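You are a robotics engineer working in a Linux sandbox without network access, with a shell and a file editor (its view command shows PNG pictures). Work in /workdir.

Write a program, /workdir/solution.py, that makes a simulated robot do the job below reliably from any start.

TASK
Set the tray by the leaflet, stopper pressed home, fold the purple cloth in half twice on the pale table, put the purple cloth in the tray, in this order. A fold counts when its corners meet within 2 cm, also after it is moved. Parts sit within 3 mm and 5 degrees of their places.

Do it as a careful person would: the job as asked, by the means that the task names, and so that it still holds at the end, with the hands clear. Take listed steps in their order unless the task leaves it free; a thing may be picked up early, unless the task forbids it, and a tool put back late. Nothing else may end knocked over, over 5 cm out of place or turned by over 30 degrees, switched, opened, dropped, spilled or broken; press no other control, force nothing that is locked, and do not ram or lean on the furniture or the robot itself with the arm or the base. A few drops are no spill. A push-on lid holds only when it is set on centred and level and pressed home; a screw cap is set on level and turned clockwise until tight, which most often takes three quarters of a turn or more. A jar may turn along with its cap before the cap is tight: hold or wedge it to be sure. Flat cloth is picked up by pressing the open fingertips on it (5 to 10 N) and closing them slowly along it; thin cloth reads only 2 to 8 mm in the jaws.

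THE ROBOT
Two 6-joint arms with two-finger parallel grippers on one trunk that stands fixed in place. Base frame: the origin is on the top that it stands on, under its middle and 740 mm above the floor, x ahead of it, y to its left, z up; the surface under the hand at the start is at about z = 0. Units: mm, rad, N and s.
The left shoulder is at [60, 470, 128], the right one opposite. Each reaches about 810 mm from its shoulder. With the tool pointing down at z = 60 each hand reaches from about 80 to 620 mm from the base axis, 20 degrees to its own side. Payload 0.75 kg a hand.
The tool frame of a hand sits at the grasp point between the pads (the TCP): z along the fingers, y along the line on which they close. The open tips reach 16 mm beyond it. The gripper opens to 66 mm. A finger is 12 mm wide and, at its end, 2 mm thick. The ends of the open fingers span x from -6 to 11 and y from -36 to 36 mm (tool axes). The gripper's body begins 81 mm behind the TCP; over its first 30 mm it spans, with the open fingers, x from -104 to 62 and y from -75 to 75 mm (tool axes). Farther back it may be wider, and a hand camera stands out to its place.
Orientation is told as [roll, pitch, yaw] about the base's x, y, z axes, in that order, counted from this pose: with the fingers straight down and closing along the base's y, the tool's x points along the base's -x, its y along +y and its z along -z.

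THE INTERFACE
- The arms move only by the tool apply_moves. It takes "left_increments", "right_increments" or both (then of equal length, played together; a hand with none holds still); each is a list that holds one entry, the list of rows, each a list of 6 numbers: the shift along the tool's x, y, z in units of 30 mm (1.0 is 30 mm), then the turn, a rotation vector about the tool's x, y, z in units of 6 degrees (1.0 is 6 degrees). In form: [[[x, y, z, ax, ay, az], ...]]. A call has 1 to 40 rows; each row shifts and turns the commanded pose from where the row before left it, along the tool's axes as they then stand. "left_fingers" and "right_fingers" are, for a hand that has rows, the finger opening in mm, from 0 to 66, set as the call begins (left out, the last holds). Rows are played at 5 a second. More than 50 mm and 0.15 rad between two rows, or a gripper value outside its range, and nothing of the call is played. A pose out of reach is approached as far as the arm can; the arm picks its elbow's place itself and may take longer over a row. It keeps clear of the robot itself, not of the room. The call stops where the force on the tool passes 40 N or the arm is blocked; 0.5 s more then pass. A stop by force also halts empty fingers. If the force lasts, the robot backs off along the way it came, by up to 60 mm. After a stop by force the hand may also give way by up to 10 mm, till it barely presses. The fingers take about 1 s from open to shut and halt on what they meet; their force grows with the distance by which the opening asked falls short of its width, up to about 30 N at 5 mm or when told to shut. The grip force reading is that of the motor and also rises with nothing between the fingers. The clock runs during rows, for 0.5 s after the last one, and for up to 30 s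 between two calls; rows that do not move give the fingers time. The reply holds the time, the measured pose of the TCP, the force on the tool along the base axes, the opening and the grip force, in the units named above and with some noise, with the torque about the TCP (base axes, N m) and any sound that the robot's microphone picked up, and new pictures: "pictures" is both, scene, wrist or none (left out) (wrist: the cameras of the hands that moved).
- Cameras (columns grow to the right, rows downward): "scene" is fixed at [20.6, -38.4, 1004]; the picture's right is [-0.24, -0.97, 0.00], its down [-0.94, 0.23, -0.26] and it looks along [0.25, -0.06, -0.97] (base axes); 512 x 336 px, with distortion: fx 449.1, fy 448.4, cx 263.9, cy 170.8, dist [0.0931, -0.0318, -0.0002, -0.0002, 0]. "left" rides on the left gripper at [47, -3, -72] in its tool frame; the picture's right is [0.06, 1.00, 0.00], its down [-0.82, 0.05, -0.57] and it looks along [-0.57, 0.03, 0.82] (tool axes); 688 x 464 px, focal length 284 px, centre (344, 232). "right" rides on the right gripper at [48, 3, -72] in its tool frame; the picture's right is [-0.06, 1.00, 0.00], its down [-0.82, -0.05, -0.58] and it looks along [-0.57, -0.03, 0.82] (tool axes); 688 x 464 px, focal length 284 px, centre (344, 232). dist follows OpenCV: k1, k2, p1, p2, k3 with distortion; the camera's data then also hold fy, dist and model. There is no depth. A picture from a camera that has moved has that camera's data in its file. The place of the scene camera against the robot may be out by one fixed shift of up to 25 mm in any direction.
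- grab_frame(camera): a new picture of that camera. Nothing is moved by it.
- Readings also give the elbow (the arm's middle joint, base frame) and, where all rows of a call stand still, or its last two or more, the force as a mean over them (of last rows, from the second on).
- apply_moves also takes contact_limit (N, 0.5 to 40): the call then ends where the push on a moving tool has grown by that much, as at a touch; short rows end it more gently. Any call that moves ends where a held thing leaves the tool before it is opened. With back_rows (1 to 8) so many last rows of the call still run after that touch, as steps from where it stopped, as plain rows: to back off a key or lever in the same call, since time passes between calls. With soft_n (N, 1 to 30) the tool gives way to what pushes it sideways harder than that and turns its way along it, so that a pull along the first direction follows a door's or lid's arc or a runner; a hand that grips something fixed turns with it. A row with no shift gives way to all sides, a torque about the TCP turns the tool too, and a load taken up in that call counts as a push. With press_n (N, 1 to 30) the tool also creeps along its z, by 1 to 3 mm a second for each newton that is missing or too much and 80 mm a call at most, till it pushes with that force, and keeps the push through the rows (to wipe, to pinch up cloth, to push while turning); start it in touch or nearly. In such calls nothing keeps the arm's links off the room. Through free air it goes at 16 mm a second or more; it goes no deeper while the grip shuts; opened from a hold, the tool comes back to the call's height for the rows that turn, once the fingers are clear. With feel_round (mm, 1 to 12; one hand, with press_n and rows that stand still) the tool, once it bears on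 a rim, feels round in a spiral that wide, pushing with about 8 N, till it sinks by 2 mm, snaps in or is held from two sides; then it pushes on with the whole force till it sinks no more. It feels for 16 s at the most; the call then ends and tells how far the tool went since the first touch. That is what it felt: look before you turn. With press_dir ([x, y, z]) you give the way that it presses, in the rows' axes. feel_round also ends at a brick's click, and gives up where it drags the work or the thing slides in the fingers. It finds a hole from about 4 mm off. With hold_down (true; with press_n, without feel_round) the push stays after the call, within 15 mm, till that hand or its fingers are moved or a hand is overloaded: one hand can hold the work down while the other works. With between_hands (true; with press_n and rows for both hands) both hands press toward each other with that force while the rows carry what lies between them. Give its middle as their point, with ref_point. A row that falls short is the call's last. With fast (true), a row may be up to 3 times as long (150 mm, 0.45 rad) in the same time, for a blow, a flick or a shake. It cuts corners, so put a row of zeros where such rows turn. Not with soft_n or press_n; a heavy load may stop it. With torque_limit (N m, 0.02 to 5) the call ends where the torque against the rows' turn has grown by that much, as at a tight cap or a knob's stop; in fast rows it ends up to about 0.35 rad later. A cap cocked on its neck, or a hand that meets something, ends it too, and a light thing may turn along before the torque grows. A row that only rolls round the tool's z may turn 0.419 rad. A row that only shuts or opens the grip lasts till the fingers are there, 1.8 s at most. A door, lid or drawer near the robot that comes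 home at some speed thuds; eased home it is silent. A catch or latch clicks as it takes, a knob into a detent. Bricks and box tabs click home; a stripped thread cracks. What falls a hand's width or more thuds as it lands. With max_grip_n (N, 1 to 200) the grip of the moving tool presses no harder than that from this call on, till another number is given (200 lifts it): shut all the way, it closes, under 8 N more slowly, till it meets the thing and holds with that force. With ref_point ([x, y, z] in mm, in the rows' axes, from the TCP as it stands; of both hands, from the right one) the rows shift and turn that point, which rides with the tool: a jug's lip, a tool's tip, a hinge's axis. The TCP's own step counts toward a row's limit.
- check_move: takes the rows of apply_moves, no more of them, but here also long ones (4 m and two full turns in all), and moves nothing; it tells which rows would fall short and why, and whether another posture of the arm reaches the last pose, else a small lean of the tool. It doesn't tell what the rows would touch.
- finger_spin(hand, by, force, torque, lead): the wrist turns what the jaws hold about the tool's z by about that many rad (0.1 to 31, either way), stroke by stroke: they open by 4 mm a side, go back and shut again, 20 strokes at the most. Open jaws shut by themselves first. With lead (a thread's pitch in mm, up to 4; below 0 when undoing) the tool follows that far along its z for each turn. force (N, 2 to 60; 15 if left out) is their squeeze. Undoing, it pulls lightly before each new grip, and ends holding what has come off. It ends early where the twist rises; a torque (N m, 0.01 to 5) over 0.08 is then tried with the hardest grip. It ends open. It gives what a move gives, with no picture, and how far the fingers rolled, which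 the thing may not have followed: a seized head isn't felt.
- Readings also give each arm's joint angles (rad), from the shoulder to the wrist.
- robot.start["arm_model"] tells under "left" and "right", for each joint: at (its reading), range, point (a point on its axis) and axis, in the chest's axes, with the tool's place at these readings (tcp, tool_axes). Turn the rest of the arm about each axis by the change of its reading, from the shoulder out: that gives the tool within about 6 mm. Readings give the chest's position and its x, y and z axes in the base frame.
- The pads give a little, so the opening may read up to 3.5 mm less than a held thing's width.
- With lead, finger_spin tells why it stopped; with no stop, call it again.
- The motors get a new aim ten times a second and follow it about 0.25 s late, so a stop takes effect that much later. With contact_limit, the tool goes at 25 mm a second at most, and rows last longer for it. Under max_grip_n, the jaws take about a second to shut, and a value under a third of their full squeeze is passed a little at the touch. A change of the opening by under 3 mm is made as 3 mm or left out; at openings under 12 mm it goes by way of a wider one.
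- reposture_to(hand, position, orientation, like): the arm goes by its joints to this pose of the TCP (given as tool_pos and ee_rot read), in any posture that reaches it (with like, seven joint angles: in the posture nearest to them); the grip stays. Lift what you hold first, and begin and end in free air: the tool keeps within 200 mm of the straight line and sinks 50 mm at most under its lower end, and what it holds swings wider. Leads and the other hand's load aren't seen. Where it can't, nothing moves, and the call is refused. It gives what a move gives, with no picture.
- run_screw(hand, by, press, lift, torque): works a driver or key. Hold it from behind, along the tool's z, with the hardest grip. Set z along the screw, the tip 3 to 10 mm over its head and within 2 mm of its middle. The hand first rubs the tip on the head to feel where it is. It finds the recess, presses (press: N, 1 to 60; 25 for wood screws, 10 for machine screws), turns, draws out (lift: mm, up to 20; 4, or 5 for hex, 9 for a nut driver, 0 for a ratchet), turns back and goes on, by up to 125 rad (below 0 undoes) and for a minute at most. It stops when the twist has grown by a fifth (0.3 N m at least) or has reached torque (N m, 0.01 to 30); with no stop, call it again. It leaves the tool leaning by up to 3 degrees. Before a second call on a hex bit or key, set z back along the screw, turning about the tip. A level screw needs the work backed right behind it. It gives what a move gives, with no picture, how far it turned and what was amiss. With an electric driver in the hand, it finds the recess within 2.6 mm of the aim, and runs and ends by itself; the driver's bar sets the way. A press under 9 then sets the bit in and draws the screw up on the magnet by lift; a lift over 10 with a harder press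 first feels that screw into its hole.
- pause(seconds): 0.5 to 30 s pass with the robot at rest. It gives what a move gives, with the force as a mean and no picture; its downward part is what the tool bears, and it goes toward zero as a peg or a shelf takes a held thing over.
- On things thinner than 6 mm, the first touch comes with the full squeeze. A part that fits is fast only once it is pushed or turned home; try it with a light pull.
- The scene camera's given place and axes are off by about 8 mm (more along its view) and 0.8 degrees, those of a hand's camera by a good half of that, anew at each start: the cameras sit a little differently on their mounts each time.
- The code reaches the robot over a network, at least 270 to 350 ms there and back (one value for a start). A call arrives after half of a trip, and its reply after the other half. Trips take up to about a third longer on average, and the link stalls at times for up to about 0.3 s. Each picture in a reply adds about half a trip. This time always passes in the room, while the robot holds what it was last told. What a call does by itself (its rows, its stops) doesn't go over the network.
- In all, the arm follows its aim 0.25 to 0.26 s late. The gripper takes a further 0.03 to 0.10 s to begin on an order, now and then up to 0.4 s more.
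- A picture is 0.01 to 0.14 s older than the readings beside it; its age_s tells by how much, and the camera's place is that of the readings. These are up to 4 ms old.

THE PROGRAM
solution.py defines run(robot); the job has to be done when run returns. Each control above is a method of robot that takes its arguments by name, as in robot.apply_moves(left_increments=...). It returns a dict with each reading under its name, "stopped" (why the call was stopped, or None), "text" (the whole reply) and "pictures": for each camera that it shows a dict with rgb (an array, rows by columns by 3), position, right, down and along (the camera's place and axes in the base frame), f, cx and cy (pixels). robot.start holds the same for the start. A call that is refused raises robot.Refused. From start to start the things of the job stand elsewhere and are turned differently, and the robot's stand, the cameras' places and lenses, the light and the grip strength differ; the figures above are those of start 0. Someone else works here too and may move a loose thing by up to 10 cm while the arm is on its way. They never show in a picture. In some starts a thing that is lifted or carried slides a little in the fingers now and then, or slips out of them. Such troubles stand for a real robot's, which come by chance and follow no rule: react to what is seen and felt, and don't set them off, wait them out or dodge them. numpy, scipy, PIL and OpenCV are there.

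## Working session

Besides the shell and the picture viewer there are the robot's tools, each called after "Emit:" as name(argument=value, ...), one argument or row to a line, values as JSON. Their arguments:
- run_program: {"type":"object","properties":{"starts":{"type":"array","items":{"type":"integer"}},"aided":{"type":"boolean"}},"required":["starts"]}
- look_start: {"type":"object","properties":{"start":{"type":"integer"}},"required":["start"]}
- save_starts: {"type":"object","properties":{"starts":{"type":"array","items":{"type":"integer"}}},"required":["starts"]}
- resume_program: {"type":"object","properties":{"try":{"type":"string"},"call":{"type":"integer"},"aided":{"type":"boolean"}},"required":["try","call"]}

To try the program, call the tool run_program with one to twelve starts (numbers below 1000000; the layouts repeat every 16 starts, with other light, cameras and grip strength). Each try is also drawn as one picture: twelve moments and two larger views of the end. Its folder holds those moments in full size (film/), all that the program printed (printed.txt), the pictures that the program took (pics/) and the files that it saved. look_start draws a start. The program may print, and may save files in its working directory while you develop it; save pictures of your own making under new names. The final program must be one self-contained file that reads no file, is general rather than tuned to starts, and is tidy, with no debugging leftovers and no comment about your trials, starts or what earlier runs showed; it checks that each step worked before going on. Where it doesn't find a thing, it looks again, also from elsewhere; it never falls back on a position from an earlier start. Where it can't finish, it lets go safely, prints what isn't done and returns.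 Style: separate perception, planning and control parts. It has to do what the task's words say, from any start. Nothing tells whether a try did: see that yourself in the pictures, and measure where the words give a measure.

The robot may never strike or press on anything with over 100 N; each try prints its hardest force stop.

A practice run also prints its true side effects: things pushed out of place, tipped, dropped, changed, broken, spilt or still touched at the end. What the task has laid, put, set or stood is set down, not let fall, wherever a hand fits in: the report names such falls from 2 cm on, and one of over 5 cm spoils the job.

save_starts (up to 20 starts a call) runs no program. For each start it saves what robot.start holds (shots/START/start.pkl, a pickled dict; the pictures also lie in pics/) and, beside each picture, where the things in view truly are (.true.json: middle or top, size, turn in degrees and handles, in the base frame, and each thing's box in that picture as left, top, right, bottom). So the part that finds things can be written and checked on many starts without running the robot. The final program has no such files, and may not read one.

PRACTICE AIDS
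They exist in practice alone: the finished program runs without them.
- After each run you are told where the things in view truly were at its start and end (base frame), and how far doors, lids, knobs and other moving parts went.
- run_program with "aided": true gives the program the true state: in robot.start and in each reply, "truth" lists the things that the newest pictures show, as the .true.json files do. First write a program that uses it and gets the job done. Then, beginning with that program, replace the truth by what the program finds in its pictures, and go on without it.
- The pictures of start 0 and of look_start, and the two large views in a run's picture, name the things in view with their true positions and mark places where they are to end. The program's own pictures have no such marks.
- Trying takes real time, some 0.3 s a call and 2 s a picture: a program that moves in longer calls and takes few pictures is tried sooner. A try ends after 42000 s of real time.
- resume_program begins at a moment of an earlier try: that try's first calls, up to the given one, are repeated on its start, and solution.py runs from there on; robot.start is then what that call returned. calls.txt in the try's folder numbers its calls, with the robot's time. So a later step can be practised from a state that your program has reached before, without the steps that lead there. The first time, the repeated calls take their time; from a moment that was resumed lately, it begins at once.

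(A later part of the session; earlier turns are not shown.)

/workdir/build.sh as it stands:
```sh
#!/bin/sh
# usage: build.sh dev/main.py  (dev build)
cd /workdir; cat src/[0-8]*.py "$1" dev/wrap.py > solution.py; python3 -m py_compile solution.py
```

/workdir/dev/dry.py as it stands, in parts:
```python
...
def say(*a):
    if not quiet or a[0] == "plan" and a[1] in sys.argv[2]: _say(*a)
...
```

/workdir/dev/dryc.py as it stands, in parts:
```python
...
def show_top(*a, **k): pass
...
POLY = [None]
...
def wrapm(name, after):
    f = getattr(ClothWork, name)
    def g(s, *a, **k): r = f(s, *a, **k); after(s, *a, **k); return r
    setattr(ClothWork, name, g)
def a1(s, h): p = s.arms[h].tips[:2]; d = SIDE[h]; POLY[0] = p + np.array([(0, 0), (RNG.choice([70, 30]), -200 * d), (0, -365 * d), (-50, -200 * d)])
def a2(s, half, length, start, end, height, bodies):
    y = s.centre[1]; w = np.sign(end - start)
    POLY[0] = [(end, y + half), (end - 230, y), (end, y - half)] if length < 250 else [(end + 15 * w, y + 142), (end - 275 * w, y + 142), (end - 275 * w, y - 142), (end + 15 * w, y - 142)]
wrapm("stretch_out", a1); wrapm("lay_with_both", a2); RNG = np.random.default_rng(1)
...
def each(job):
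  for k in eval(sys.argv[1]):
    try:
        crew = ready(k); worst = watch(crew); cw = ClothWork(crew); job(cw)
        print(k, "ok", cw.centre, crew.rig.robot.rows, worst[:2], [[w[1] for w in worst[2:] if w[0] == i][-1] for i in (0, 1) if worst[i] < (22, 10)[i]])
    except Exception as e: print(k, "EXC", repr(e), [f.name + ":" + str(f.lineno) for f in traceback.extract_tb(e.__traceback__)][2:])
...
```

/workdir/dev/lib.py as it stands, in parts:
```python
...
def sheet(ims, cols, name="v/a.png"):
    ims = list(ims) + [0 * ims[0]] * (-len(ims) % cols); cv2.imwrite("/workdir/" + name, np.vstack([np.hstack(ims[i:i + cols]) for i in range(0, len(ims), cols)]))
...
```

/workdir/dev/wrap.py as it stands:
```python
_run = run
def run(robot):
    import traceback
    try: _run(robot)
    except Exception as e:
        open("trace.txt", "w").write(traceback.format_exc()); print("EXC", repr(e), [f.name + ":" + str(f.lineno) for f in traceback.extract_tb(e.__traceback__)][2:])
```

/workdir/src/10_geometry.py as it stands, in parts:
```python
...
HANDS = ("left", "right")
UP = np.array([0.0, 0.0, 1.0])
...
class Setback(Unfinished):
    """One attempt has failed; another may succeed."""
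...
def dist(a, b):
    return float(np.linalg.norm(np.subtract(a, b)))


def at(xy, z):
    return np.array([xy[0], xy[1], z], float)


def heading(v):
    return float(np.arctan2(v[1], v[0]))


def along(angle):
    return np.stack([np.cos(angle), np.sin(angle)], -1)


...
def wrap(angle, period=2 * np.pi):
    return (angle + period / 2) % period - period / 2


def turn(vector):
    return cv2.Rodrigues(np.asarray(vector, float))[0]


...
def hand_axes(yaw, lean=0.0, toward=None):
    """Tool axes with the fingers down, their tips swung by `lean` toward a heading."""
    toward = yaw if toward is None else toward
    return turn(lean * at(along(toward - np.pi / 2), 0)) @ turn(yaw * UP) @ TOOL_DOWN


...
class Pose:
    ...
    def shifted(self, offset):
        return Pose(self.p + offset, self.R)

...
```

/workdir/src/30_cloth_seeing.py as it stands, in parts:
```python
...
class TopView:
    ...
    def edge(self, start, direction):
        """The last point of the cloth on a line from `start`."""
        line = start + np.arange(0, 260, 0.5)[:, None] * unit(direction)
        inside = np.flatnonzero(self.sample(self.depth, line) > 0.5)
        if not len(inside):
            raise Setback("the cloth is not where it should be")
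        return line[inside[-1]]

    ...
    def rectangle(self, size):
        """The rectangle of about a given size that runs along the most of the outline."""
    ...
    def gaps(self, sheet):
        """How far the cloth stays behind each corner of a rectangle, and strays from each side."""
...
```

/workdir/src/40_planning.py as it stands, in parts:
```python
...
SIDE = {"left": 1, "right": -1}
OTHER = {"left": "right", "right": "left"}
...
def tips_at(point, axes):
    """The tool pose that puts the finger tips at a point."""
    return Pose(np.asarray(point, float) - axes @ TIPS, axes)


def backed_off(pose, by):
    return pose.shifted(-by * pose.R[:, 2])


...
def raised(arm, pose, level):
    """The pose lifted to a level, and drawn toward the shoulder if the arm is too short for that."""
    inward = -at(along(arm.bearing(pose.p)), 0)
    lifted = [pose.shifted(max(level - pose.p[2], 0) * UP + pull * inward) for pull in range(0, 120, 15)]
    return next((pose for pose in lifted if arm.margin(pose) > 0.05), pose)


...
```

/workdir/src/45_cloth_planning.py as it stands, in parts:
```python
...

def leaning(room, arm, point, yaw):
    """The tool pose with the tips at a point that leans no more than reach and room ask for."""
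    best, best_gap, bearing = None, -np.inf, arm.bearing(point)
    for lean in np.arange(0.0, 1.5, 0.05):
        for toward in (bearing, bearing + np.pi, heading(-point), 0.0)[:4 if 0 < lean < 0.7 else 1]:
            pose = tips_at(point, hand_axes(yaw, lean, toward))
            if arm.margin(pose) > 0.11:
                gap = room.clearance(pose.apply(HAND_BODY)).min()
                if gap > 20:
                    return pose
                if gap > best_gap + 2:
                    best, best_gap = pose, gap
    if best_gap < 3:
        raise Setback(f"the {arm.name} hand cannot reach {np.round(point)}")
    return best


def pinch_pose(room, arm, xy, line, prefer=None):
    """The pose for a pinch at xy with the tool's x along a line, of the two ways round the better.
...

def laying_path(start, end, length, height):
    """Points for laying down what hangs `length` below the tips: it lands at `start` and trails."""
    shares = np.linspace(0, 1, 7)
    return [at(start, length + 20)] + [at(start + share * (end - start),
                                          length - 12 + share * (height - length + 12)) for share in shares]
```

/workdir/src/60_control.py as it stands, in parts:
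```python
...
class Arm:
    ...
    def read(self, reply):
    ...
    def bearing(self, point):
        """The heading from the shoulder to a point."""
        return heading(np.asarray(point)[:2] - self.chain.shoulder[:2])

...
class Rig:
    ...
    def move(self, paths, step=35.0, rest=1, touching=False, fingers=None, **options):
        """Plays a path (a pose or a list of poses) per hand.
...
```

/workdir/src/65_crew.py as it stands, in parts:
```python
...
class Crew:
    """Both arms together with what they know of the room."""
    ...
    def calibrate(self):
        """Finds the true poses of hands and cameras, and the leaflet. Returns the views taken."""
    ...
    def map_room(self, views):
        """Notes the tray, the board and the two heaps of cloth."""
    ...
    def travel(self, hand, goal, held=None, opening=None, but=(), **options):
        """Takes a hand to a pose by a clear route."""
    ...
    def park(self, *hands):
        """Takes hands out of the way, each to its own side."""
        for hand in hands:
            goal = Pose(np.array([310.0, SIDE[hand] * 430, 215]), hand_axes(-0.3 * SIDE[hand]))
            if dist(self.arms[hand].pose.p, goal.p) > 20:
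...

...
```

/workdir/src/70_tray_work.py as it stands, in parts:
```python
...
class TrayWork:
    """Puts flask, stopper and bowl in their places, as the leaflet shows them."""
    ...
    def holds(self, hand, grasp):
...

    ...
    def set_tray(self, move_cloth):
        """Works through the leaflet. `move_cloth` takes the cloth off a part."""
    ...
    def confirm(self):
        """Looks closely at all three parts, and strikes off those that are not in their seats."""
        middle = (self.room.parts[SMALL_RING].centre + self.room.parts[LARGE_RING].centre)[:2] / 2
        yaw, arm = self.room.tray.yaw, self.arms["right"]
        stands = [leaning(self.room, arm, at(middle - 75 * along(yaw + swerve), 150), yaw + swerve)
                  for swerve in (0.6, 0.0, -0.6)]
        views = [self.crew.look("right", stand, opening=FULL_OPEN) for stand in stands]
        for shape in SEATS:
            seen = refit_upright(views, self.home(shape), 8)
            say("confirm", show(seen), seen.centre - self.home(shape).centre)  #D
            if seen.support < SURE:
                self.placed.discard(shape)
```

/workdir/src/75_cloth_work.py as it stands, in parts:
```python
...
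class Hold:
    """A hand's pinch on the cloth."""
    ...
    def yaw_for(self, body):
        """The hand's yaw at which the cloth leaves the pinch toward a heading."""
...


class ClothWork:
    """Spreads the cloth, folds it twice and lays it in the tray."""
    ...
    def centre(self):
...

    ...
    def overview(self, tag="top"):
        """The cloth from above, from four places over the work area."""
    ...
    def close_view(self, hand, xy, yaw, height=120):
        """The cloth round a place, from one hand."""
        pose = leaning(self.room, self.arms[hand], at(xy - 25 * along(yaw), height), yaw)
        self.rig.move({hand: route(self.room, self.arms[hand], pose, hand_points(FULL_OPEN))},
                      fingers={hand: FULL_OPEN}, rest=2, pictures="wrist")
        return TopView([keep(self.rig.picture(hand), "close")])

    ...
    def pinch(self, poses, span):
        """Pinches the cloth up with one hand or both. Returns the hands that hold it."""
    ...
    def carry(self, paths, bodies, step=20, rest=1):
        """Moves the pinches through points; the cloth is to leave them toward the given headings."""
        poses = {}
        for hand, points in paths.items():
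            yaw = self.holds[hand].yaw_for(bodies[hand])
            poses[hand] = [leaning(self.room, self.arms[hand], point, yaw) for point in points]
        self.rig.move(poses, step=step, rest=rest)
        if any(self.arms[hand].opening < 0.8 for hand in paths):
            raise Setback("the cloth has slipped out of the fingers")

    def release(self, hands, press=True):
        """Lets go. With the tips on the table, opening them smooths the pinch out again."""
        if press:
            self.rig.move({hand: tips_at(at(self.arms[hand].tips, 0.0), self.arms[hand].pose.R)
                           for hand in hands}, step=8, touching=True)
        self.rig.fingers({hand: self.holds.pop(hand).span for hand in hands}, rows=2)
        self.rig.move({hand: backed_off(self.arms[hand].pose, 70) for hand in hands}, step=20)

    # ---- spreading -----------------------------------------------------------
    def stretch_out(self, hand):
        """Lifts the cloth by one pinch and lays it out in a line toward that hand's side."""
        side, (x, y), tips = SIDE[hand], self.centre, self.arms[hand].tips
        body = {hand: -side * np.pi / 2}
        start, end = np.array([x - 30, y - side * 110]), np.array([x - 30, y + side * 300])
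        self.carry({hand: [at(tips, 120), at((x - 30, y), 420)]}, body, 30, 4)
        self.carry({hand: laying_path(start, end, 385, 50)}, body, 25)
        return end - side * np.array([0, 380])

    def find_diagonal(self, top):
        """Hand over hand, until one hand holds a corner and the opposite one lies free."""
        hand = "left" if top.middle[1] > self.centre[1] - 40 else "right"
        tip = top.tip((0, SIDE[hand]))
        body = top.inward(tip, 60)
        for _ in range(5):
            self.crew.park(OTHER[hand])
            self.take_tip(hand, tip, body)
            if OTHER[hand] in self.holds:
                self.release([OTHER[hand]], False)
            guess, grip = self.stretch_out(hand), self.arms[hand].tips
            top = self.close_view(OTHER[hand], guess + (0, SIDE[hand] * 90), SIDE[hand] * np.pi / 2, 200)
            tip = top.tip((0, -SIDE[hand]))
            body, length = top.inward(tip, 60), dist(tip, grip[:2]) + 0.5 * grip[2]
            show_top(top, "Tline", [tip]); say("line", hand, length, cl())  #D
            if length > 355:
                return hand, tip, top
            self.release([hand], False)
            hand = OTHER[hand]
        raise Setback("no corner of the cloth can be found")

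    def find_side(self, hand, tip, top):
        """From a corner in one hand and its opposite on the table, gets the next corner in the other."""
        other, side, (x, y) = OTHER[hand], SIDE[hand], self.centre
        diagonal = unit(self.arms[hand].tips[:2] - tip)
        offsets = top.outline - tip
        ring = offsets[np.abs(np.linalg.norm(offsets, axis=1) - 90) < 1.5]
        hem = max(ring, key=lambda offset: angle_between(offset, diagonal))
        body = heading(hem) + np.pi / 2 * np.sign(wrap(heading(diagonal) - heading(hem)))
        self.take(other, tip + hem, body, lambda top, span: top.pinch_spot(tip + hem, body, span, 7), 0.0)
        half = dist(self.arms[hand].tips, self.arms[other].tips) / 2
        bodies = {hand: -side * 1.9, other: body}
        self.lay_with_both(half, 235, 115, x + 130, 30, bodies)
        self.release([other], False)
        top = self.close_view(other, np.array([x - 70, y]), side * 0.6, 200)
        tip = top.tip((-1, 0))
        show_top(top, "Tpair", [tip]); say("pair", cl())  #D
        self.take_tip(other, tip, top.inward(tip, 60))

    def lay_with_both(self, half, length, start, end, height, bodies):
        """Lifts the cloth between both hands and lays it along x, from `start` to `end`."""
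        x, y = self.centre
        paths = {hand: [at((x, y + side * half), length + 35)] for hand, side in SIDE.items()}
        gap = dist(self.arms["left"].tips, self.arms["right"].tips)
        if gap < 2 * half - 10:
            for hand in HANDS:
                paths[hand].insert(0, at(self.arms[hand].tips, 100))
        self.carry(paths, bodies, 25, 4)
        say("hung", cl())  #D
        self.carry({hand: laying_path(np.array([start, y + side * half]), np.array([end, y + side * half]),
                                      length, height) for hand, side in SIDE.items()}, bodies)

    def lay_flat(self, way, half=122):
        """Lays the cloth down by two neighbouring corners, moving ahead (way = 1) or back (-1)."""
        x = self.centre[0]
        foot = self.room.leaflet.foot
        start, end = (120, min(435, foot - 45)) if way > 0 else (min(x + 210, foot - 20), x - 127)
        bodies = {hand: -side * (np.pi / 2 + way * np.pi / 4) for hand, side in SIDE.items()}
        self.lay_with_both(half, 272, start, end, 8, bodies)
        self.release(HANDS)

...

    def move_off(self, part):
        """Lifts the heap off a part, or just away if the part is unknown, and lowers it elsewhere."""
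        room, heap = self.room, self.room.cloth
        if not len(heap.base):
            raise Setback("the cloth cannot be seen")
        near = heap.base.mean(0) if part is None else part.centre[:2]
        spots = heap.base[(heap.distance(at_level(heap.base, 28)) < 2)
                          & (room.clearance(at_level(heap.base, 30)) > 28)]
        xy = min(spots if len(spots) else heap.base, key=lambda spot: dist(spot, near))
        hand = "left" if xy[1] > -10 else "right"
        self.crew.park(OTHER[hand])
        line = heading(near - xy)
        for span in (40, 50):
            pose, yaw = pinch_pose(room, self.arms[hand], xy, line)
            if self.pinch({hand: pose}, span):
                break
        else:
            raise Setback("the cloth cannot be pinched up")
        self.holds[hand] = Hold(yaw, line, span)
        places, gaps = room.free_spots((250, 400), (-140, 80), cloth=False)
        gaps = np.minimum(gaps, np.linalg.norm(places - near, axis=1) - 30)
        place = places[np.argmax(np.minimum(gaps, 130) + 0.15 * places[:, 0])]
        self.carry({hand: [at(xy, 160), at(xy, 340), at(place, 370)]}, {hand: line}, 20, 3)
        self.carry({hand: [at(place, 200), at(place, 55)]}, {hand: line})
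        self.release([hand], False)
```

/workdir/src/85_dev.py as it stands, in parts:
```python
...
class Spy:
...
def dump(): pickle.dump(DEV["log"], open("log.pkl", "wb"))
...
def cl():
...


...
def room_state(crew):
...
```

```bash
cd /workdir; python3 - <<'E'
p='/workdir/src/45_cloth_planning.py'; s=open(p).read()
s=s.replace('''def leaning(room, arm, point, yaw):
    """The tool pose with the tips at a point that leans no more than reach and room ask for."""''','''def leaning(room, arm, point, axes):
    """The tool pose with the tips at a point, swung from `axes` no more than reach and room ask."""''')
s=s.replace("            pose = tips_at(point, hand_axes(yaw, lean, toward))\n","            pose = tips_at(point, turn(lean * at(along(toward - np.pi / 2), 0)) @ axes)\n")
i=s.index("def laying_path")
s=s[:i]+'''def laying_path(start, end, length, height):
    """Points for laying down what hangs `length` below the tips, from `start` to `end`.

    The hem is brushed along the table first, so that it trails and does not curl under.
    """
    way = end - start
    brush = min(1 - (length - 45 - height + 12) / np.linalg.norm(way), 0.5)
    shares = [0, brush] + list(np.linspace(brush, 1, 6)[1:])
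    heights = [length + 8, length - 45] + list(np.linspace(length - 45, height, 6)[1:])
    return [at(start, length + 30)] + [at(start + share * way, z) for share, z in zip(shares, heights)]


def fold_poses(room, arms, ends):
    """Poses for pinching both ends of a fold line. Hands that are close together lean apart."""
    poses = {}
    for hand, xy in ends.items():
        inward = heading(ends[OTHER[hand]] - xy)
        if dist(*ends.values()) > 200:
            poses[hand] = pinch_pose(room, arms[hand], xy, inward, 0.0)[0]
        else:
            twist = wrap(inward + np.pi - arms[hand].bearing(xy - (45, 0)))
            yaw = inward + np.pi - twist + np.clip(twist, -2.85, 2.85)
            poses[hand] = tips_at(at(xy, 0), hand_axes(yaw, 0.25, yaw + np.pi))
    return poses


'''
open(p,'w').write(s)
p='/workdir/src/70_tray_work.py'; s=open(p).read()
s=s.replace("at(middle - 75 * along(yaw + swerve), 150), yaw + swerve)","at(middle - 75 * along(yaw + swerve), 150), hand_axes(yaw + swerve))")
open(p,'w').write(s)
p='/workdir/src/75_cloth_work.py'; s=open(p).read()
s=s.replace("at(xy - 25 * along(yaw), height), yaw)","at(xy - 25 * along(yaw), height), hand_axes(yaw))")
s=s.replace('''            yaw = self.holds[hand].yaw_for(bodies[hand])
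            poses[hand] = [leaning(self.room, self.arms[hand], point, yaw) for point in points]
        self.rig.move(poses, step=step, rest=rest)
        if any(self.arms[hand].opening < 0.8 for hand in paths):
''','''            axes = hand_axes(self.holds[hand].yaw_for(bodies[hand]))
            poses[hand] = [leaning(self.room, self.arms[hand], point, axes) for point in points]
        self.move_holding(poses, step, rest)

    def move_holding(self, paths, step=20, rest=1):
        self.rig.move(paths, step=step, rest=rest)
        if any(self.arms[hand].opening < 0.8 for hand in paths):
''')
s=s.replace("self.carry({hand: laying_path(start, end, 385, 50)}, body, 25)","self.carry({hand: laying_path(start, end, 375, 50)}, body, 25)")
s=s.replace("if length > 355:","if length > 368:")
s=s.replace("axis=1) - 90) < 1.5]","axis=1) - 58) < 1.5]")
s=s.replace("self.lay_with_both(half, 235, 115, x + 130, 30, bodies)","self.lay_with_both(half, 200, 115, x + 130, 25, bodies)")
s=s.replace("self.lay_with_both(half, 272, start, end, 8, bodies)","self.lay_with_both(half, 245, start, end, 8, bodies)")
s=s.replace("length + 35)] for hand","length + 60)] for hand")
s=s.replace("(min(x + 210, foot - 20), x - 127)","(min(x + 215, foot - 15), x - 127)")
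s=s.replace('''    def move_off(self, part):''','''    # ---- folding -------------------------------------------------------------

    def drape(self, top, sheet, axis, way, span):
        """Folds a flat sheet in half: lifts it by both ends of its middle line and lays it down.

        The line runs along the sheet's first or second axis; the fold is to face the heading `way`.
        """
        line, length = along(sheet.yaw + axis * np.pi / 2), sheet.size[1 - axis] / 2 - 15
        ends = sorted((top.edge(sheet.centre, sign * line) - sign * 10 * line for sign in (1, -1)),
                      key=lambda end: -end @ (np.sin(way), np.cos(way)))
        ends = dict(zip(HANDS, ends))
        poses = fold_poses(self.room, self.arms, ends)
        show_top(top, "Tends", list(ends.values()))  #D
        for hand, pose in poses.items():
            self.crew.travel(hand, pose.shifted((0, SIDE[hand] * 110, 90)), opening=span)
        self.rig.move({hand: pose.shifted(60 * UP) for hand, pose in poses.items()})
        empty = list(HANDS)
        for opening in (span, span + 4, span + 8, span + 12):
            for hand in self.pinch({hand: poses[hand] for hand in empty}, opening):
                self.holds[hand] = Hold(0.0, 0.0, opening)
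                empty.remove(hand)
            if not empty:
                break
        else:
            raise Setback("the cloth cannot be pinched up")
        middle = np.mean(list(ends.values()), axis=0)
        path = [at(middle, 50), at(middle, length + 45)] + laying_path(
            self.centre - 85 * along(way), self.centre + 115 * along(way), length, 8)
        if not axis == 0:
            path[2:] = laying_path(self.centre - 45 * along(way), self.centre + 135 * along(way), length, 8)
        paths = {hand: [leaning(self.room, self.arms[hand], point + at(ends[hand] - middle, 0), pose.R)
                        for point in path] for hand, pose in poses.items()}
        self.move_holding({hand: path[:3] for hand, path in paths.items()}, 20, 5)
        say("hung", cl()); scene(self.rig, "hung")  #D
        self.move_holding({hand: path[3:] for hand, path in paths.items()}, 15)
        say("laid", cl())  #D
        self.release(HANDS)
        self.rig.move({hand: self.arms[hand].pose.shifted((0, SIDE[hand] * 100, 50)) for hand in HANDS})

    def move_off(self, part):''')
open(p,'w').write(s)
E
cat > dev/c3.py <<'E'
def measure(cw, tag, size):
    top = cw.overview(tag); r = top.rectangle(size); say("sheet", r.centre, np.array(r.size[:2]), np.degrees(r.yaw), r.support, *top.gaps(r)); return top, r
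def cloth_job(cw):
    top = cw.overview("start")
    cw.find_side(*cw.find_diagonal(top)); cw.lay_flat(-1)
    top, r = measure(cw, "lay1", (288, 290))
    cw.drape(top, r, 0, np.pi / 2 * (1 if cw.centre[1] > -25 else -1), 44)
    top, r = measure(cw, "fold1", (288, 147))
    cw.drape(top, r, 1, 0.0, 50)
    top, r = measure(cw, "fold2", (147, 147))
def run(robot):
    robot = Spy(robot); crew = Crew(robot); views = crew.calibrate(); crew.map_room(views)
    work, cw = TrayWork(crew, views), ClothWork(crew)
    work.set_tray(cw.move_off); say("TRAY SET", cw.centre); pickle.dump(room_state(crew), open("room.pkl", "wb"))
    crew.park(*HANDS); crew.room.cloth = None
    cloth_job(cw); work.confirm()
E
cat > dev/dc1.py <<'E'
exec(open('/workdir/dev/dryc.py').read())
exec(open('/workdir/dev/c3.py').read())
def scene(*a): pass
def a3(s, top, sheet, axis, way, span):
    c = s.centre + (115 - 72 + 20 * axis) * along(way); POLY[0] = c + np.array([(1, 1), (1, -1), (-1, -1), (-1, 1)]) * ((145, 73) if axis == 0 else (73, 73))
wrapm("drape", a3)
each(cloth_job)
E
sed -i 's/POLY\[0\] = p + np.array(\[(0, 0), (RNG.choice(\[70, 30\]), -200 \* d), (0, -365 \* d)/POLY[0] = p + np.array([(0, 0), (RNG.choice([70, 30]), -200 * d), (0, -355 * d)/; s/if length < 250 else/if length < 220 else/' dev/dryc.py
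time python3 dev/dc1.py "range(16)" q 2>&1 | cut -c1-330
```

```text
0 ok [275. -35.] 1086 [27, 12] []
1 EXC Setback('the right hand cannot reach [143. 110.  86.]') ['g:13', 'drape:2193', 'release:2076', 'move:1478', 'commands_for:1380']
2 EXC Setback('the right hand cannot reach [143. 110.  86.]') ['g:13', 'drape:2193', 'release:2076', 'move:1478', 'commands_for:1380']
3 ok [275. -10.] 1094 [27, 29] []
4 ok [275. -50.] 1079 [29, 17] []
5 ok [275. -55.] 1080 [29, 21] []
6 ok [275.   5.] 1086 [27, 10] []
7 ok [275.  20.] 1076 [27, 16] []
8 EXC Setback('the right hand cannot reach [143. 115.  68.]') ['g:13', 'drape:2193', 'release:2076', 'move:1478', 'commands_for:1380']
9 ok [275.  20.] 1100 [28, 18] []
10 ok [275. -10.] 1091 [27, 10] []
11 EXC Setback('the right hand cannot reach [143. 121.  86.]') ['g:13', 'drape:2193', 'release:2076', 'move:1478', 'commands_for:1380']
12 ok [275. -60.] 1091 [31, 3] [['find_side', 'release', ('right', 'tray', array([ 404., -211.,   24.]))]]
13 EXC Setback('the right hand cannot reach [143. 115.  68.]') ['g:13', 'drape:2193', 'release:2076', 'move:1478', 'commands_for:1380']
14 ok [270.6 -10. ] 1080 [27, 20] []
15 ok [275. -10.] 1097 [27, 17] []
real	0m45.311s
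user	0m44.148s
sys	0m0.393s
```

```bash
cd /workdir; python3 - <<'E'
p='/workdir/src/75_cloth_work.py'; s=open(p).read()
s=s.replace('''        self.rig.move({hand: backed_off(self.arms[hand].pose, 70) for hand in hands}, step=20)
''','''        self.rig.move({hand: raised(self.arms[hand], backed_off(self.arms[hand].pose, 70), 0)
                       for hand in hands}, step=20)
''')
s=s.replace("self.centre - 85 * along(way), self.centre + 115 * along(way)","self.centre - 95 * along(way), self.centre + 100 * along(way)")
s=s.replace("self.rig.move({hand: self.arms[hand].pose.shifted((0, SIDE[hand] * 100, 50)) for hand in HANDS})","self.rig.move({hand: raised(self.arms[hand], self.arms[hand].pose.shifted((0, SIDE[hand] * 100, 0)), 130)\n                       for hand in HANDS})")
open(p,'w').write(s)
E
time python3 dev/dc1.py "range(16)" q 2>&1 | cut -c1-230; ./build.sh dev/c3.py
```

```text
0 ok [275. -35.] 1086 [27, 12] []
1 ok [275.  -5.] 1082 [27, 32] []
2 ok [275.  -5.] 1083 [27, 25] []
3 ok [275. -10.] 1094 [27, 29] []
4 ok [275. -50.] 1081 [29, 17] []
5 ok [275. -55.] 1080 [29, 21] []
6 ok [275.   5.] 1086 [27, 10] []
7 ok [275.  20.] 1076 [27, 16] []
8 ok [275.   0.] 1087 [28, 34] []
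9 ok [275.  20.] 1100 [28, 18] []
10 ok [275. -10.] 1091 [27, 10] []
11 ok [275.  10.] 1092 [28, 34] []
12 ok [275. -60.] 1089 [31, 3] [['find_side', 'release', ('right', 'tray', array([ 404., -211.,   24.]))]]
13 ok [275.   0.] 1078 [27, 34] []
14 ok [270.6 -10. ] 1080 [27, 20] []
15 ok [275. -10.] 1097 [27, 17] []
real	0m50.233s
user	0m48.933s
sys	0m0.371s
```

Emit:
run_program(
  starts=[1,3,4,6,9,10,13,14],
  aided=true,
)

```text
start 1: the program ran to its end; ended at 928 s after 317 calls; force stops 0; side effects: none; picture: runs/033_start1/film.png
truly, at the start (base frame, mm): compress tray middle [357.0, -372.0, 11.0], turned -82.0 degrees; teal flask middle [449.0, 25.0, 36.0], turned 4.0 degrees; dipping bowl middle [330.0, 74.0, 21.0], turned -16.0 degrees; cork stopper middle [321.0, 239.0, 21.0], turned -88.0 degrees; purple cloth middle [376.0, -6.0, 21.0], its own corners [[395.0, 30.0, 1.0], [414.0, -93.0, 1.0], [374.0, 37.0, 5.0], [337.0, 88.0, 49.0]], 23% lying open; pale table top [335.0, -60.0, 0.0], turned -90.0 degrees; tray top [351.0, -327.0, 8.0], turned -82.0 degrees; small board middle [311.0, 238.0, 10.0], turned -88.0 degrees; leaflet middle [615.0, -41.0, 133.0], turned -91.0 degrees; yellow t-shirt middle [324.0, 445.0, 35.0], its own corners (two of the hem, then the upper outer ends) [[263.0, 443.0, 2.0], [320.0, 448.0, 1.0], [357.0, 352.0, 1.0], [280.0, 516.0, 1.0]], the middle of its top edge [407.0, 431.0, 2.0], 19% lying open
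truly, at the end (base frame, mm): compress tray middle [357.0, -372.0, 11.0], turned -82.0 degrees; teal flask middle [423.0, -466.0, 44.0], turned 136.0 degrees; dipping bowl middle [326.0, -479.0, 29.0], turned -76.0 degrees; cork stopper middle [423.0, -466.0, 81.0], turned 166.0 degrees; purple cloth middle [341.0, 21.0, 8.0], its own corners [[280.0, -25.0, 1.0], [272.0, -58.0, 7.0], [234.0, 34.0, 1.0], [253.0, 29.0, 4.0]], 29% lying open; pale table top [335.0, -60.0, 0.0], turned -90.0 degrees; tray top [351.0, -327.0, 8.0], turned -82.0 degrees; small board middle [311.0, 240.0, 10.0], turned -88.0 degrees; leaflet middle [615.0, -41.0, 133.0], turned -91.0 degrees; yellow t-shirt middle [324.0, 445.0, 35.0], its own corners (two of the hem, then the upper outer ends) [[263.0, 443.0, 2.0], [320.0, 448.0, 1.0], [357.0, 352.0, 1.0], [280.0, 516.0, 1.0]], the middle of its top edge [407.0, 431.0, 2.0], 19% lying open

start 3: the program ran to its end; ended at 598 s after 230 calls; force stops 0; side effects: none; picture: runs/033_start3/film.png
truly, at the start (base frame, mm): compress tray middle [347.0, -368.0, 11.0], turned -87.0 degrees; teal flask middle [365.0, 183.0, 44.0], turned 147.0 degrees; dipping bowl middle [443.0, 32.0, 21.0], turned 80.0 degrees; cork stopper middle [338.0, 238.0, 21.0], turned -93.0 degrees; purple cloth middle [350.0, 4.0, 19.0], its own corners [[378.0, 50.0, 1.0], [365.0, -74.0, 1.0], [311.0, 62.0, 22.0], [327.0, 128.0, 2.0]], 23% lying open; pale table top [335.0, -60.0, 0.0], turned -90.0 degrees; tray top [344.0, -323.0, 8.0], turned -87.0 degrees; small board middle [328.0, 239.0, 10.0], turned -93.0 degrees; leaflet middle [616.0, -51.0, 133.0], turned -92.0 degrees; yellow t-shirt middle [323.0, 445.0, 35.0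], its own corners (two of the hem, then the upper outer ends) [[262.0, 443.0, 2.0], [320.0, 448.0, 1.0], [357.0, 352.0, 1.0], [280.0, 516.0, 1.0]], the middle of its top edge [407.0, 431.0, 2.0], 19% lying open
truly, at the end (base frame, mm): compress tray middle [347.0, -368.0, 11.0], turned -87.0 degrees; teal flask middle [405.0, -466.0, 44.0], turned 43.0 degrees; dipping bowl middle [308.0, -473.0, 29.0], turned 80.0 degrees; cork stopper middle [405.0, -466.0, 81.0], turned 165.0 degrees; purple cloth middle [317.0, 30.0, 7.0], its own corners [[274.0, -91.0, 2.0], [245.0, -57.0, 1.0], [211.0, 69.0, 7.0], [277.0, 86.0, 1.0]], 34% lying open; pale table top [335.0, -60.0, 0.0], turned -90.0 degrees; tray top [344.0, -323.0, 8.0], turned -87.0 degrees; small board middle [327.0, 239.0, 10.0], turned -93.0 degrees; yellow t-shirt middle [323.0, 445.0, 35.0], its own corners (two of the hem, then the upper outer ends) [[262.0, 443.0, 2.0], [320.0, 448.0, 1.0], [357.0, 352.0, 1.0], [280.0, 516.0, 1.0]], the middle of its top edge [407.0, 431.0, 2.0], 19% lying open; leaflet middle [616.0, -51.0, 133.0], turned -92.0 degrees

start 4: the program ran to its end; ended at 660 s after 254 calls; force stops 0; side effects: none; picture: runs/033_start4/film.png
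truly, at the start (base frame, mm): compress tray middle [292.0, -400.0, 11.0], turned -82.0 degrees; teal flask middle [297.0, 60.0, 36.0], turned -54.0 degrees; dipping bowl middle [127.0, 196.0, 26.0], turned 51.0 degrees; cork stopper middle [263.0, 190.0, 21.0], turned -94.0 degrees; purple cloth middle [261.0, -40.0, 18.0], its own corners [[288.0, 1.0, 1.0], [295.0, -132.0, 1.0], [258.0, 7.0, 9.0], [216.0, 64.0, 1.0]], 24% lying open; pale table top [285.0, -110.0, 0.0], turned -90.0 degrees; tray top [285.0, -355.0, 8.0], turned -82.0 degrees; small board middle [253.0, 191.0, 10.0], turned -94.0 degrees; leaflet middle [573.0, -126.0, 133.0], turned -93.0 degrees; yellow t-shirt middle [273.0, 395.0, 35.0], its own corners (two of the hem, then the upper outer ends) [[212.0, 393.0, 2.0], [270.0, 398.0, 1.0], [307.0, 302.0, 1.0], [230.0, 466.0, 1.0]], the middle of its top edge [357.0, 381.0, 2.0], 19% lying open
truly, at the end (base frame, mm): compress tray middle [292.0, -400.0, 11.0], turned -82.0 degrees; teal flask middle [358.0, -493.0, 44.0], turned -131.0 degrees; dipping bowl middle [262.0, -507.0, 29.0], turned -91.0 degrees; cork stopper middle [358.0, -493.0, 81.0], turned -165.0 degrees; purple cloth middle [334.0, -65.0, 12.0], its own corners [[258.0, 42.0, 1.0], [290.0, -134.0, 1.0], [316.0, -62.0, 22.0], [319.0, 53.0, 2.0]], 30% lying open; pale table top [285.0, -110.0, 0.0], turned -90.0 degrees; tray top [286.0, -355.0, 8.0], turned -82.0 degrees; small board middle [255.0, 192.0, 10.0], turned -94.0 degrees; leaflet middle [573.0, -126.0, 133.0], turned -93.0 degrees; yellow t-shirt middle [273.0, 395.0, 35.0], its own corners (two of the hem, then the upper outer ends) [[212.0, 393.0, 2.0], [270.0, 398.0, 1.0], [307.0, 302.0, 1.0], [230.0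, 466.0, 1.0]], the middle of its top edge [357.0, 381.0, 2.0], 19% lying open

start 6: the program ran to its end; ended at 647 s after 254 calls; force stops 1, the hardest at 40 N; side effects: none; picture: runs/033_start6/film.png
truly, at the start (base frame, mm): compress tray middle [289.0, -339.0, 11.0], turned -94.0 degrees; teal flask middle [332.0, 104.0, 36.0], turned 133.0 degrees; dipping bowl middle [150.0, 269.0, 25.0], turned 61.0 degrees; cork stopper middle [290.0, 248.0, 21.0], turned -93.0 degrees; purple cloth middle [324.0, -19.0, 17.0], its own corners [[377.0, -7.0, 3.0], [376.0, -104.0, 1.0], [297.0, 26.0, 27.0], [298.0, 79.0, 4.0]], 25% lying open; pale table top [285.0, -60.0, 0.0], turned -90.0 degrees; tray top [293.0, -294.0, 8.0], turned -94.0 degrees; leaflet middle [578.0, -62.0, 133.0], turned -89.0 degrees; small board middle [280.0, 248.0, 10.0], turned -93.0 degrees; yellow t-shirt middle [274.0, 445.0, 35.0], its own corners (two of the hem, then the upper outer ends) [[213.0, 443.0, 2.0], [270.0, 448.0, 1.0], [307.0, 352.0, 1.0], [230.0, 516.0, 1.0]], the middle of its top edge [357.0, 431.0, 2.0], 19% lying open
truly, at the end (base frame, mm): compress tray middle [290.0, -338.0, 11.0], turned -94.0 degrees; teal flask middle [335.0, -444.0, 44.0], turned 88.0 degrees; dipping bowl middle [238.0, -437.0, 29.0], turned 0.0 degrees; cork stopper middle [335.0, -444.0, 81.0], turned 164.0 degrees; purple cloth middle [326.0, 15.0, 7.0], its own corners [[246.0, 2.0, 1.0], [286.0, -74.0, 1.0], [262.0, -66.0, 2.0], [262.0, 11.0, 2.0]], 27% lying open; pale table top [285.0, -60.0, 0.0], turned -90.0 degrees; tray top [294.0, -293.0, 8.0], turned -94.0 degrees; small board middle [279.0, 248.0, 10.0], turned -93.0 degrees; yellow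 t-shirt middle [274.0, 445.0, 35.0], its own corners (two of the hem, then the upper outer ends) [[213.0, 443.0, 2.0], [270.0, 448.0, 1.0], [307.0, 352.0, 1.0], [230.0, 516.0, 1.0]], the middle of its top edge [357.0, 431.0, 2.0], 19% lying open; leaflet middle [578.0, -62.0, 133.0], turned -89.0 degrees

start 9: the program ran to its end; ended at 668 s after 313 calls; force stops 0; side effects: compress cloth is still touched; picture: runs/033_start9/film.png
truly, at the start (base frame, mm): compress tray middle [312.0, -330.0, 11.0], turned -82.0 degrees; teal flask middle [441.0, 89.0, 36.0], turned -48.0 degrees; dipping bowl middle [367.0, 196.0, 21.0], turned 93.0 degrees; cork stopper middle [361.0, 308.0, 21.0], turned -90.0 degrees; purple cloth middle [333.0, 76.0, 19.0], its own corners [[352.0, 116.0, 1.0], [363.0, -17.0, 1.0], [349.0, 108.0, 25.0], [283.0, 172.0, 2.0]], 22% lying open; pale table top [335.0, -10.0, 0.0], turned -90.0 degrees; tray top [306.0, -286.0, 8.0], turned -82.0 degrees; small board middle [351.0, 308.0, 10.0], turned -90.0 degrees; leaflet middle [617.0, -13.0, 133.0], turned -93.0 degrees; yellow t-shirt middle [324.0, 495.0, 35.0], its own corners (two of the hem, then the upper outer ends) [[263.0, 493.0, 2.0], [320.0, 498.0, 1.0], [357.0, 402.0, 1.0], [280.0, 566.0, 1.0]], the middle of its top edge [407.0, 481.0, 2.0], 19% lying open
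truly, at the end (base frame, mm): compress tray middle [312.0, -330.0, 11.0], turned -82.0 degrees; teal flask middle [379.0, -424.0, 44.0], turned -180.0 degrees; dipping bowl middle [283.0, -437.0, 29.0], turned -15.0 degrees; cork stopper middle [379.0, -424.0, 81.0], turned 135.0 degrees; purple cloth middle [278.0, 15.0, 2.0], its own corners [[427.0, -118.0, 1.0], [133.0, -127.0, 1.0], [138.0, 160.0, 4.0], [426.0, 141.0, 8.0]], 94% lying open; pale table top [335.0, -10.0, 0.0], turned -90.0 degrees; tray top [306.0, -286.0, 8.0], turned -82.0 degrees; leaflet middle [617.0, -13.0, 133.0], turned -93.0 degrees; small board middle [350.0, 308.0, 10.0], turned -90.0 degrees
EXC Setback('the cloth cannot be pinched up') ['cloth_job:2314', 'drape:2182']

start 10: the program ran to its end; ended at 759 s after 281 calls; force stops 0; side effects: none; picture: runs/033_start10/film.png
truly, at the start (base frame, mm): compress tray middle [357.0, -367.0, 11.0], turned -71.0 degrees; teal flask middle [387.0, 315.0, 44.0], turned -94.0 degrees; dipping bowl middle [319.0, 86.0, 21.0], turned -27.0 degrees; cork stopper middle [326.0, 250.0, 21.0], turned -77.0 degrees; purple cloth middle [381.0, -8.0, 21.0], its own corners [[395.0, 35.0, 3.0], [408.0, -83.0, 1.0], [328.0, 22.0, 43.0], [338.0, 103.0, 44.0]], 21% lying open; pale table top [335.0, -60.0, 0.0], turned -90.0 degrees; tray top [343.0, -324.0, 8.0], turned -71.0 degrees; small board middle [317.0, 247.0, 10.0], turned -77.0 degrees; leaflet middle [625.0, -62.0, 133.0], turned -92.0 degrees; yellow t-shirt middle [324.0, 445.0, 35.0], its own corners (two of the hem, then the upper outer ends) [[263.0, 443.0, 2.0], [320.0, 448.0, 1.0], [357.0, 352.0, 1.0], [280.0, 516.0, 1.0]], the middle of its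 top edge [407.0, 431.0, 2.0], 19% lying open
truly, at the end (base frame, mm): compress tray middle [358.0, -367.0, 11.0], turned -71.0 degrees; teal flask middle [440.0, -446.0, 44.0], turned 161.0 degrees; dipping bowl middle [347.0, -478.0, 29.0], turned -87.0 degrees; cork stopper middle [440.0, -446.0, 81.0], turned 176.0 degrees; purple cloth middle [336.0, -7.0, 6.0], its own corners [[270.0, -90.0, 1.0], [343.0, -68.0, 1.0], [280.0, -90.0, 5.0], [271.0, -72.0, 7.0]], 26% lying open; pale table top [335.0, -60.0, 0.0], turned -90.0 degrees; tray top [343.0, -324.0, 8.0], turned -71.0 degrees; small board middle [317.0, 247.0, 10.0], turned -77.0 degrees; yellow t-shirt middle [324.0, 445.0, 35.0], its own corners (two of the hem, then the upper outer ends) [[263.0, 443.0, 2.0], [320.0, 448.0, 1.0], [357.0, 352.0, 1.0], [280.0, 516.0, 1.0]], the middle of its top edge [407.0, 431.0, 2.0], 19% lying open; leaflet middle [625.0, -62.0, 133.0], turned -92.0 degrees

start 13: the program ran to its end; ended at 452 s after 184 calls; force stops 0; side effects: none; picture: runs/033_start13/film.png
truly, at the start (base frame, mm): compress tray middle [342.0, -385.0, 11.0], turned -85.0 degrees; teal flask middle [389.0, -100.0, 36.0], turned -127.0 degrees; dipping bowl middle [417.0, 54.0, 21.0], turned -152.0 degrees; cork stopper middle [354.0, 244.0, 21.0], turned -88.0 degrees; purple cloth middle [362.0, -15.0, 20.0], its own corners [[383.0, 25.0, 1.0], [370.0, -79.0, 1.0], [313.0, 38.0, 23.0], [337.0, 105.0, 1.0]], 24% lying open; pale table top [335.0, -60.0, 0.0], turned -90.0 degrees; tray top [339.0, -340.0, 8.0], turned -85.0 degrees; small board middle [344.0, 244.0, 10.0], turned -88.0 degrees; leaflet middle [620.0, -60.0, 133.0], turned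 -90.0 degrees
truly, at the end (base frame, mm): compress tray middle [343.0, -385.0, 11.0], turned -85.0 degrees; teal flask middle [403.0, -482.0, 44.0], turned 112.0 degrees; dipping bowl middle [306.0, -490.0, 29.0], turned 177.0 degrees; cork stopper middle [403.0, -482.0, 81.0], turned 167.0 degrees; purple cloth middle [311.0, 113.0, 15.0], its own corners [[313.0, 150.0, 1.0], [384.0, 60.0, 1.0], [136.0, 165.0, 6.0], [376.0, 82.0, 1.0]], 24% lying open; pale table top [335.0, -60.0, 0.0], turned -90.0 degrees; tray top [339.0, -340.0, 8.0], turned -85.0 degrees; small board middle [344.0, 244.0, 10.0], turned -88.0 degrees; leaflet middle [620.0, -60.0, 133.0], turned -90.0 degrees; yellow t-shirt middle [324.0, 445.0, 35.0], its own corners (two of the hem, then the upper outer ends) [[263.0, 443.0, 2.0], [320.0, 448.0, 1.0], [357.0, 352.0, 1.0], [280.0, 516.0, 1.0]], the middle of its top edge [407.0, 431.0, 2.0], 19% lying open
EXC Setback('the right hand cannot pinch at [149. 146.]') ['cloth_job:2314', 'drape:2169', 'fold_poses:1297', 'pinch_pose:1276']

start 14: the program ran to its end; ended at 786 s after 318 calls; force stops 0; side effects: none; picture: runs/033_start14/film.png
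truly, at the start (base frame, mm): compress tray middle [312.0, -353.0, 11.0], turned -91.0 degrees; teal flask middle [415.0, 35.0, 36.0], turned -99.0 degrees; dipping bowl middle [291.0, 94.0, 21.0], turned -151.0 degrees; cork stopper middle [314.0, 234.0, 21.0], turned -88.0 degrees; purple cloth middle [311.0, -47.0, 20.0], its own corners [[336.0, -8.0, 2.0], [360.0, -130.0, 1.0], [275.0, -9.0, 20.0], [278.0, 52.0, 1.0]], 25% lying open; pale table top [285.0, -60.0, 0.0], turned -90.0 degrees; tray top [313.0, -308.0, 8.0], turned -91.0 degrees; small board middle [304.0, 233.0, 10.0], turned -88.0 degrees; leaflet middle [558.0, -69.0, 133.0], turned -93.0 degrees; yellow t-shirt middle [273.0, 445.0, 35.0], its own corners (two of the hem, then the upper outer ends) [[212.0, 443.0, 2.0], [270.0, 448.0, 1.0], [307.0, 352.0, 1.0], [230.0, 516.0, 1.0]], the middle of its top edge [357.0, 431.0, 2.0], 19% lying open
truly, at the end (base frame, mm): compress tray middle [312.0, -353.0, 11.0], turned -91.0 degrees; teal flask middle [362.0, -456.0, 44.0], turned -145.0 degrees; dipping bowl middle [265.0, -454.0, 29.0], turned -164.0 degrees; cork stopper middle [362.0, -456.0, 81.0], turned 165.0 degrees; purple cloth middle [323.0, -6.0, 3.0], its own corners [[252.0, -70.0, 1.0], [245.0, -67.0, 9.0], [242.0, -66.0, 4.0], [245.0, -62.0, 3.0]], 26% lying open; pale table top [285.0, -60.0, 0.0], turned -90.0 degrees; tray top [313.0, -308.0, 8.0], turned -91.0 degrees; small board middle [304.0, 233.0, 10.0], turned -88.0 degrees; leaflet middle [558.0, -69.0, 133.0], turned -93.0 degrees; yellow t-shirt middle [273.0, 445.0, 35.0], its own corners (two of the hem, then the upper outer ends) [[212.0, 443.0, 2.0], [270.0, 448.0, 1.0], [307.0, 352.0, 1.0], [230.0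, 516.0, 1.0]], the middle of its top edge [357.0, 431.0, 2.0], 19% lying open
```

```bash
cd /workdir; cat > dev/tl.py <<'E'
import sys,glob,cv2,numpy as np,re
# usage: tl.py run starts tags scale
run,starts,tags=sys.argv[1],sys.argv[2].split(','),sys.argv[3].split(','); sc=float(sys.argv[4]) if len(sys.argv)>4 else .5
rows=[]
for s in starts:
    row=[]
    for t in tags:
        t,_,k=t.partition(':'); f=sorted(glob.glob(f'runs/{run}_start{s}/d*_{t}.png'))
        try: im=cv2.imread(f[int(k or -1)])
        except IndexError: im=np.zeros((520,750,3),np.uint8)
        if im.shape[:2]==(520,750): im=im[30:490,50:650]
        im=cv2.resize(im,(int(600*sc),int(460*sc)),interpolation=cv2.INTER_AREA); cv2.putText(im,f'{s} {t}',(2,im.shape[0]-5),0,.45,(0,255,0),1); row.append(im)
    rows.append(np.hstack(row))
cv2.imwrite('v/a.png',np.vstack(rows))
E
python3 dev/tl.py 033 1,3,4,6 Tline,Tpair,Tlay1,Tfold1,Tfold2 .6; for s in 1 3 4 6 9 10 13 14; do echo "== $s"; grep -E "TRAY SET|SETBACK|line|sheet|stop\]|confirm" runs/033_start$s/log.txt | cut -c1-130 | sed 's/cloth (.*//' | grep -v "left the tool" | tr '\n' ';' | cut -c1-900; echo; done
```

```text
== 1
10 t=52 SETBACK the left hand cannot pinch at [414.   0.];236 t=680 TRAY SET [275 -5.0];249 t=725 line right 371 ;276 t=806 sheet [275 -15.0] [282 280] 0.859 0.622 [2.6 4.1 9.8 46] [3.2 3.7 38 8.3];295 t=857 sheet [268 15.5] [296 139] 0.716 0.767 [-1.2 9.9 16.1 10.3] [3.2 4.8 6.9 1.6];314 t=915 sheet [348 13.6] [137 170] -0.716 0.419 [23.1 9.2 14.2 3.6] [12.8 32 12.0 6.9];317 t=927 confirm flask [422 -460 42] tilt 0 sup 0.58 | err [-0.5 6.4 -1.5] 0 [-2.4 4.1 -3.0];317 t=927 confirm stopper [424 -464 84] tilt 0 sup 0.69 | err [1.4 2.3 2.8] 0 [-0.7 0.4 1.5];317 t=927 confirm bowl [328 -476 30] tilt 0 sup 0.81 | err [2.0 2.8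 1.5] 0 [-0.1 0.5 0.0];

== 3
141 t=316 TRAY SET [275 -10.0];154 t=359 line left 360 ;167 t=400 line right 389 ;193 t=481 sheet [272 -18.0] [283 294] -3.85 0.831 [2.8 5.4 4.9 -0.6] [3.3 5.5 3.0 3.2];210 t=530 sheet [275 11.7] [294 148] -2.71 0.809 [15.1 1.6 8.0 1.8] [4.4 3.2 2.8 3.5];227 t=586 sheet [327 15.2] [154 210] -0.443 0.354 [48 14.7 24.9 15.7] [42 25.1 5.5 18.5];230 t=598 confirm flask [401 -466 41] tilt 0 sup 0.56 | err [-3.7 0.4 -3.0] 0 [-2.1 5.4 -3.0];230 t=598 confirm stopper [404 -471 81] tilt 0 sup 0.69 | err [-1.3 -5.0 -0.2] 0 [-0.2 1.1 1.5];230 t=598 confirm bowl [307 -476 29.0] tilt 0 sup 0.74 | err [-1.5 -3.2 0.0] 0 [0.7 1.5 0.0];

== 4
158 t=374 TRAY SET [275 -50];171 t=419 line left 274 ;185 t=461 line right 369 ;213 t=538 sheet [246 -72] [288 286] -10.4 0.483 [-0.8 6.7 54 113] [1.8 45 98 73];232 t=590 sheet [257 -63] [306 161] -9.28 0.319 [49 41 38 10.0] [34 28.9 15.4 27.7];251 t=648 sheet [341 -52] [155 186] 0.443 0.453 [15.3 0.6 20.7 30] [9.6 16.8 14.8 24.9];254 t=660 confirm flask [361 -492 41] tilt 0 sup 0.58 | err [3.5 1.3 -3.0] 0 [0.1 2.4 -3.0];254 t=660 confirm stopper [361 -495 84] tilt 0 sup 0.66 | err [3.1 -1.5 3.0] 0 [-0.3 -0.5 3.0];254 t=660 confirm bowl [265 -509 29.0] tilt 0 sup 0.79 | err [3.0 -2.1 0.0] 0 [0.5 -0.5 3.0];

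== 6
89 t=205   [stop] stopped in row 4 (right hand): the force on the tool passed its limit at 40 N (the readings are from after the s;149 t=321 TRAY SET [275 5.0];163 t=367 line left 324 ;176 t=407 line right 365 ;190 t=449 line left 384 ;215 t=527 sheet [269 15.0] [288 293] 2.29 0.753 [5.6 23.5 -0.6 1.7] [3.0 23.4 2.6 3.0];234 t=578 sheet [276 39] [297 143] 2.29 0.851 [1.7 5.5 4.2 5.0] [3.5 3.5 3.3 2.9];251 t=634 sheet [329 6.2] [158 149] -1 0.619 [4.4 9.5 17.2 11.5] [5.4 16.9 6.3 2.9];254 t=646 confirm flask [338 -439 42] tilt 0 sup 0.56 | err [3.3 5.1 -1.5] 0 [1.9 5.4 -3.0];254 t=646 confirm stopper [337 -444 82] tilt 0 sup 0.64 | err [2.2 0.3 1.1] 0 [-0.4 0.6 0.0];254 t=646 confirm bowl [241 -437 30] tilt 0 sup 0.79 | err [2.8 0.4 1.5] 0 [1.4 0.6 3.0];

== 9
209 t=422 TRAY SET [275 20.0];224 t=467 line left 316 ;249 t=525 line right 377 ;278 t=604 sheet [271 13.3] [286 294] -1 0.879 [2.6 6.7 5.1 2.8] [2.7 3.6 1.8 3.2];

== 10
166 t=413 TRAY SET [275 -10.0];180 t=457 line right 256 ;193 t=499 line left 308 ;207 t=542 line right 372 ;242 t=636 sheet [268 6.5] [279 280] 1.13 0.508 [1.2 14.9 9.9 81] [12.0 4.5 63 52];261 t=689 sheet [286 20.6] [288 134] 5.29 0.777 [19.1 0.8 1.1 3.1] [4.9 2.6 2.7 6.4];278 t=747 sheet [338 -10.4] [150 142] 10.6 0.829 [8.9 1.1 3.7 9.8] [2.3 3.0 2.6 5.0];281 t=759 confirm flask [440 -445 41] tilt 0 sup 0.59 | err [-0.1 1.4 -3.0] 0 [-0.9 3.1 -3.0];281 t=759 confirm stopper [441 -449 82] tilt 0 sup 0.69 | err [1.0 -2.6 1.5] 0 [0.2 -0.9 1.5];281 t=759 confirm bowl [348 -479 30] tilt 0 sup 0.81 | err [1.5 -0.8 1.5] 0 [0.1 0.4 0.0];

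== 13
128 t=286 TRAY SET [275 0.0];143 t=333 line left 350 ;158 t=376 line right 412 ;184 t=452 sheet [273 161] [266 264] 6.62 0.205 [126 116 93 2.9] [152 76 75 88];

== 14
141 t=326 SETBACK there is no room to put the bowl down;215 t=485 TRAY SET [263 -10.0];230 t=530 line left 298 ;252 t=586 line right 370 ;277 t=664 sheet [257 -27.1] [286 288] -4.86 0.899 [3.2 6.7 2.8 1.7] [2.1 2.3 2.6 2.1];296 t=716 sheet [254 16.9] [296 144] -4.57 0.91 [2.0 3.3 5.7 2.2] [2.6 2.8 2.9 2.0];315 t=774 sheet [319 -3.2] [150 146] -6.72 0.928 [4.7 6.5 5.4 7.0] [1.9 3.2 2.3 1.9];318 t=786 confirm flask [357 -450 41] tilt 0 sup 0.58 | err [-5.2 6.2 -3.0] 0 [-0.4 4.1 -3.0];318 t=786 confirm stopper [356 -452 84] tilt 0 sup 0.66 | err [-5.8 3.8 3.0] 0 [-1.0 1.7 3.0];318 t=786 confirm bowl [260 -451 32] tilt 0 sup 0.79 | err [-4.9 3.2 3.0] 0 [0.1 0.3 1.5];
```

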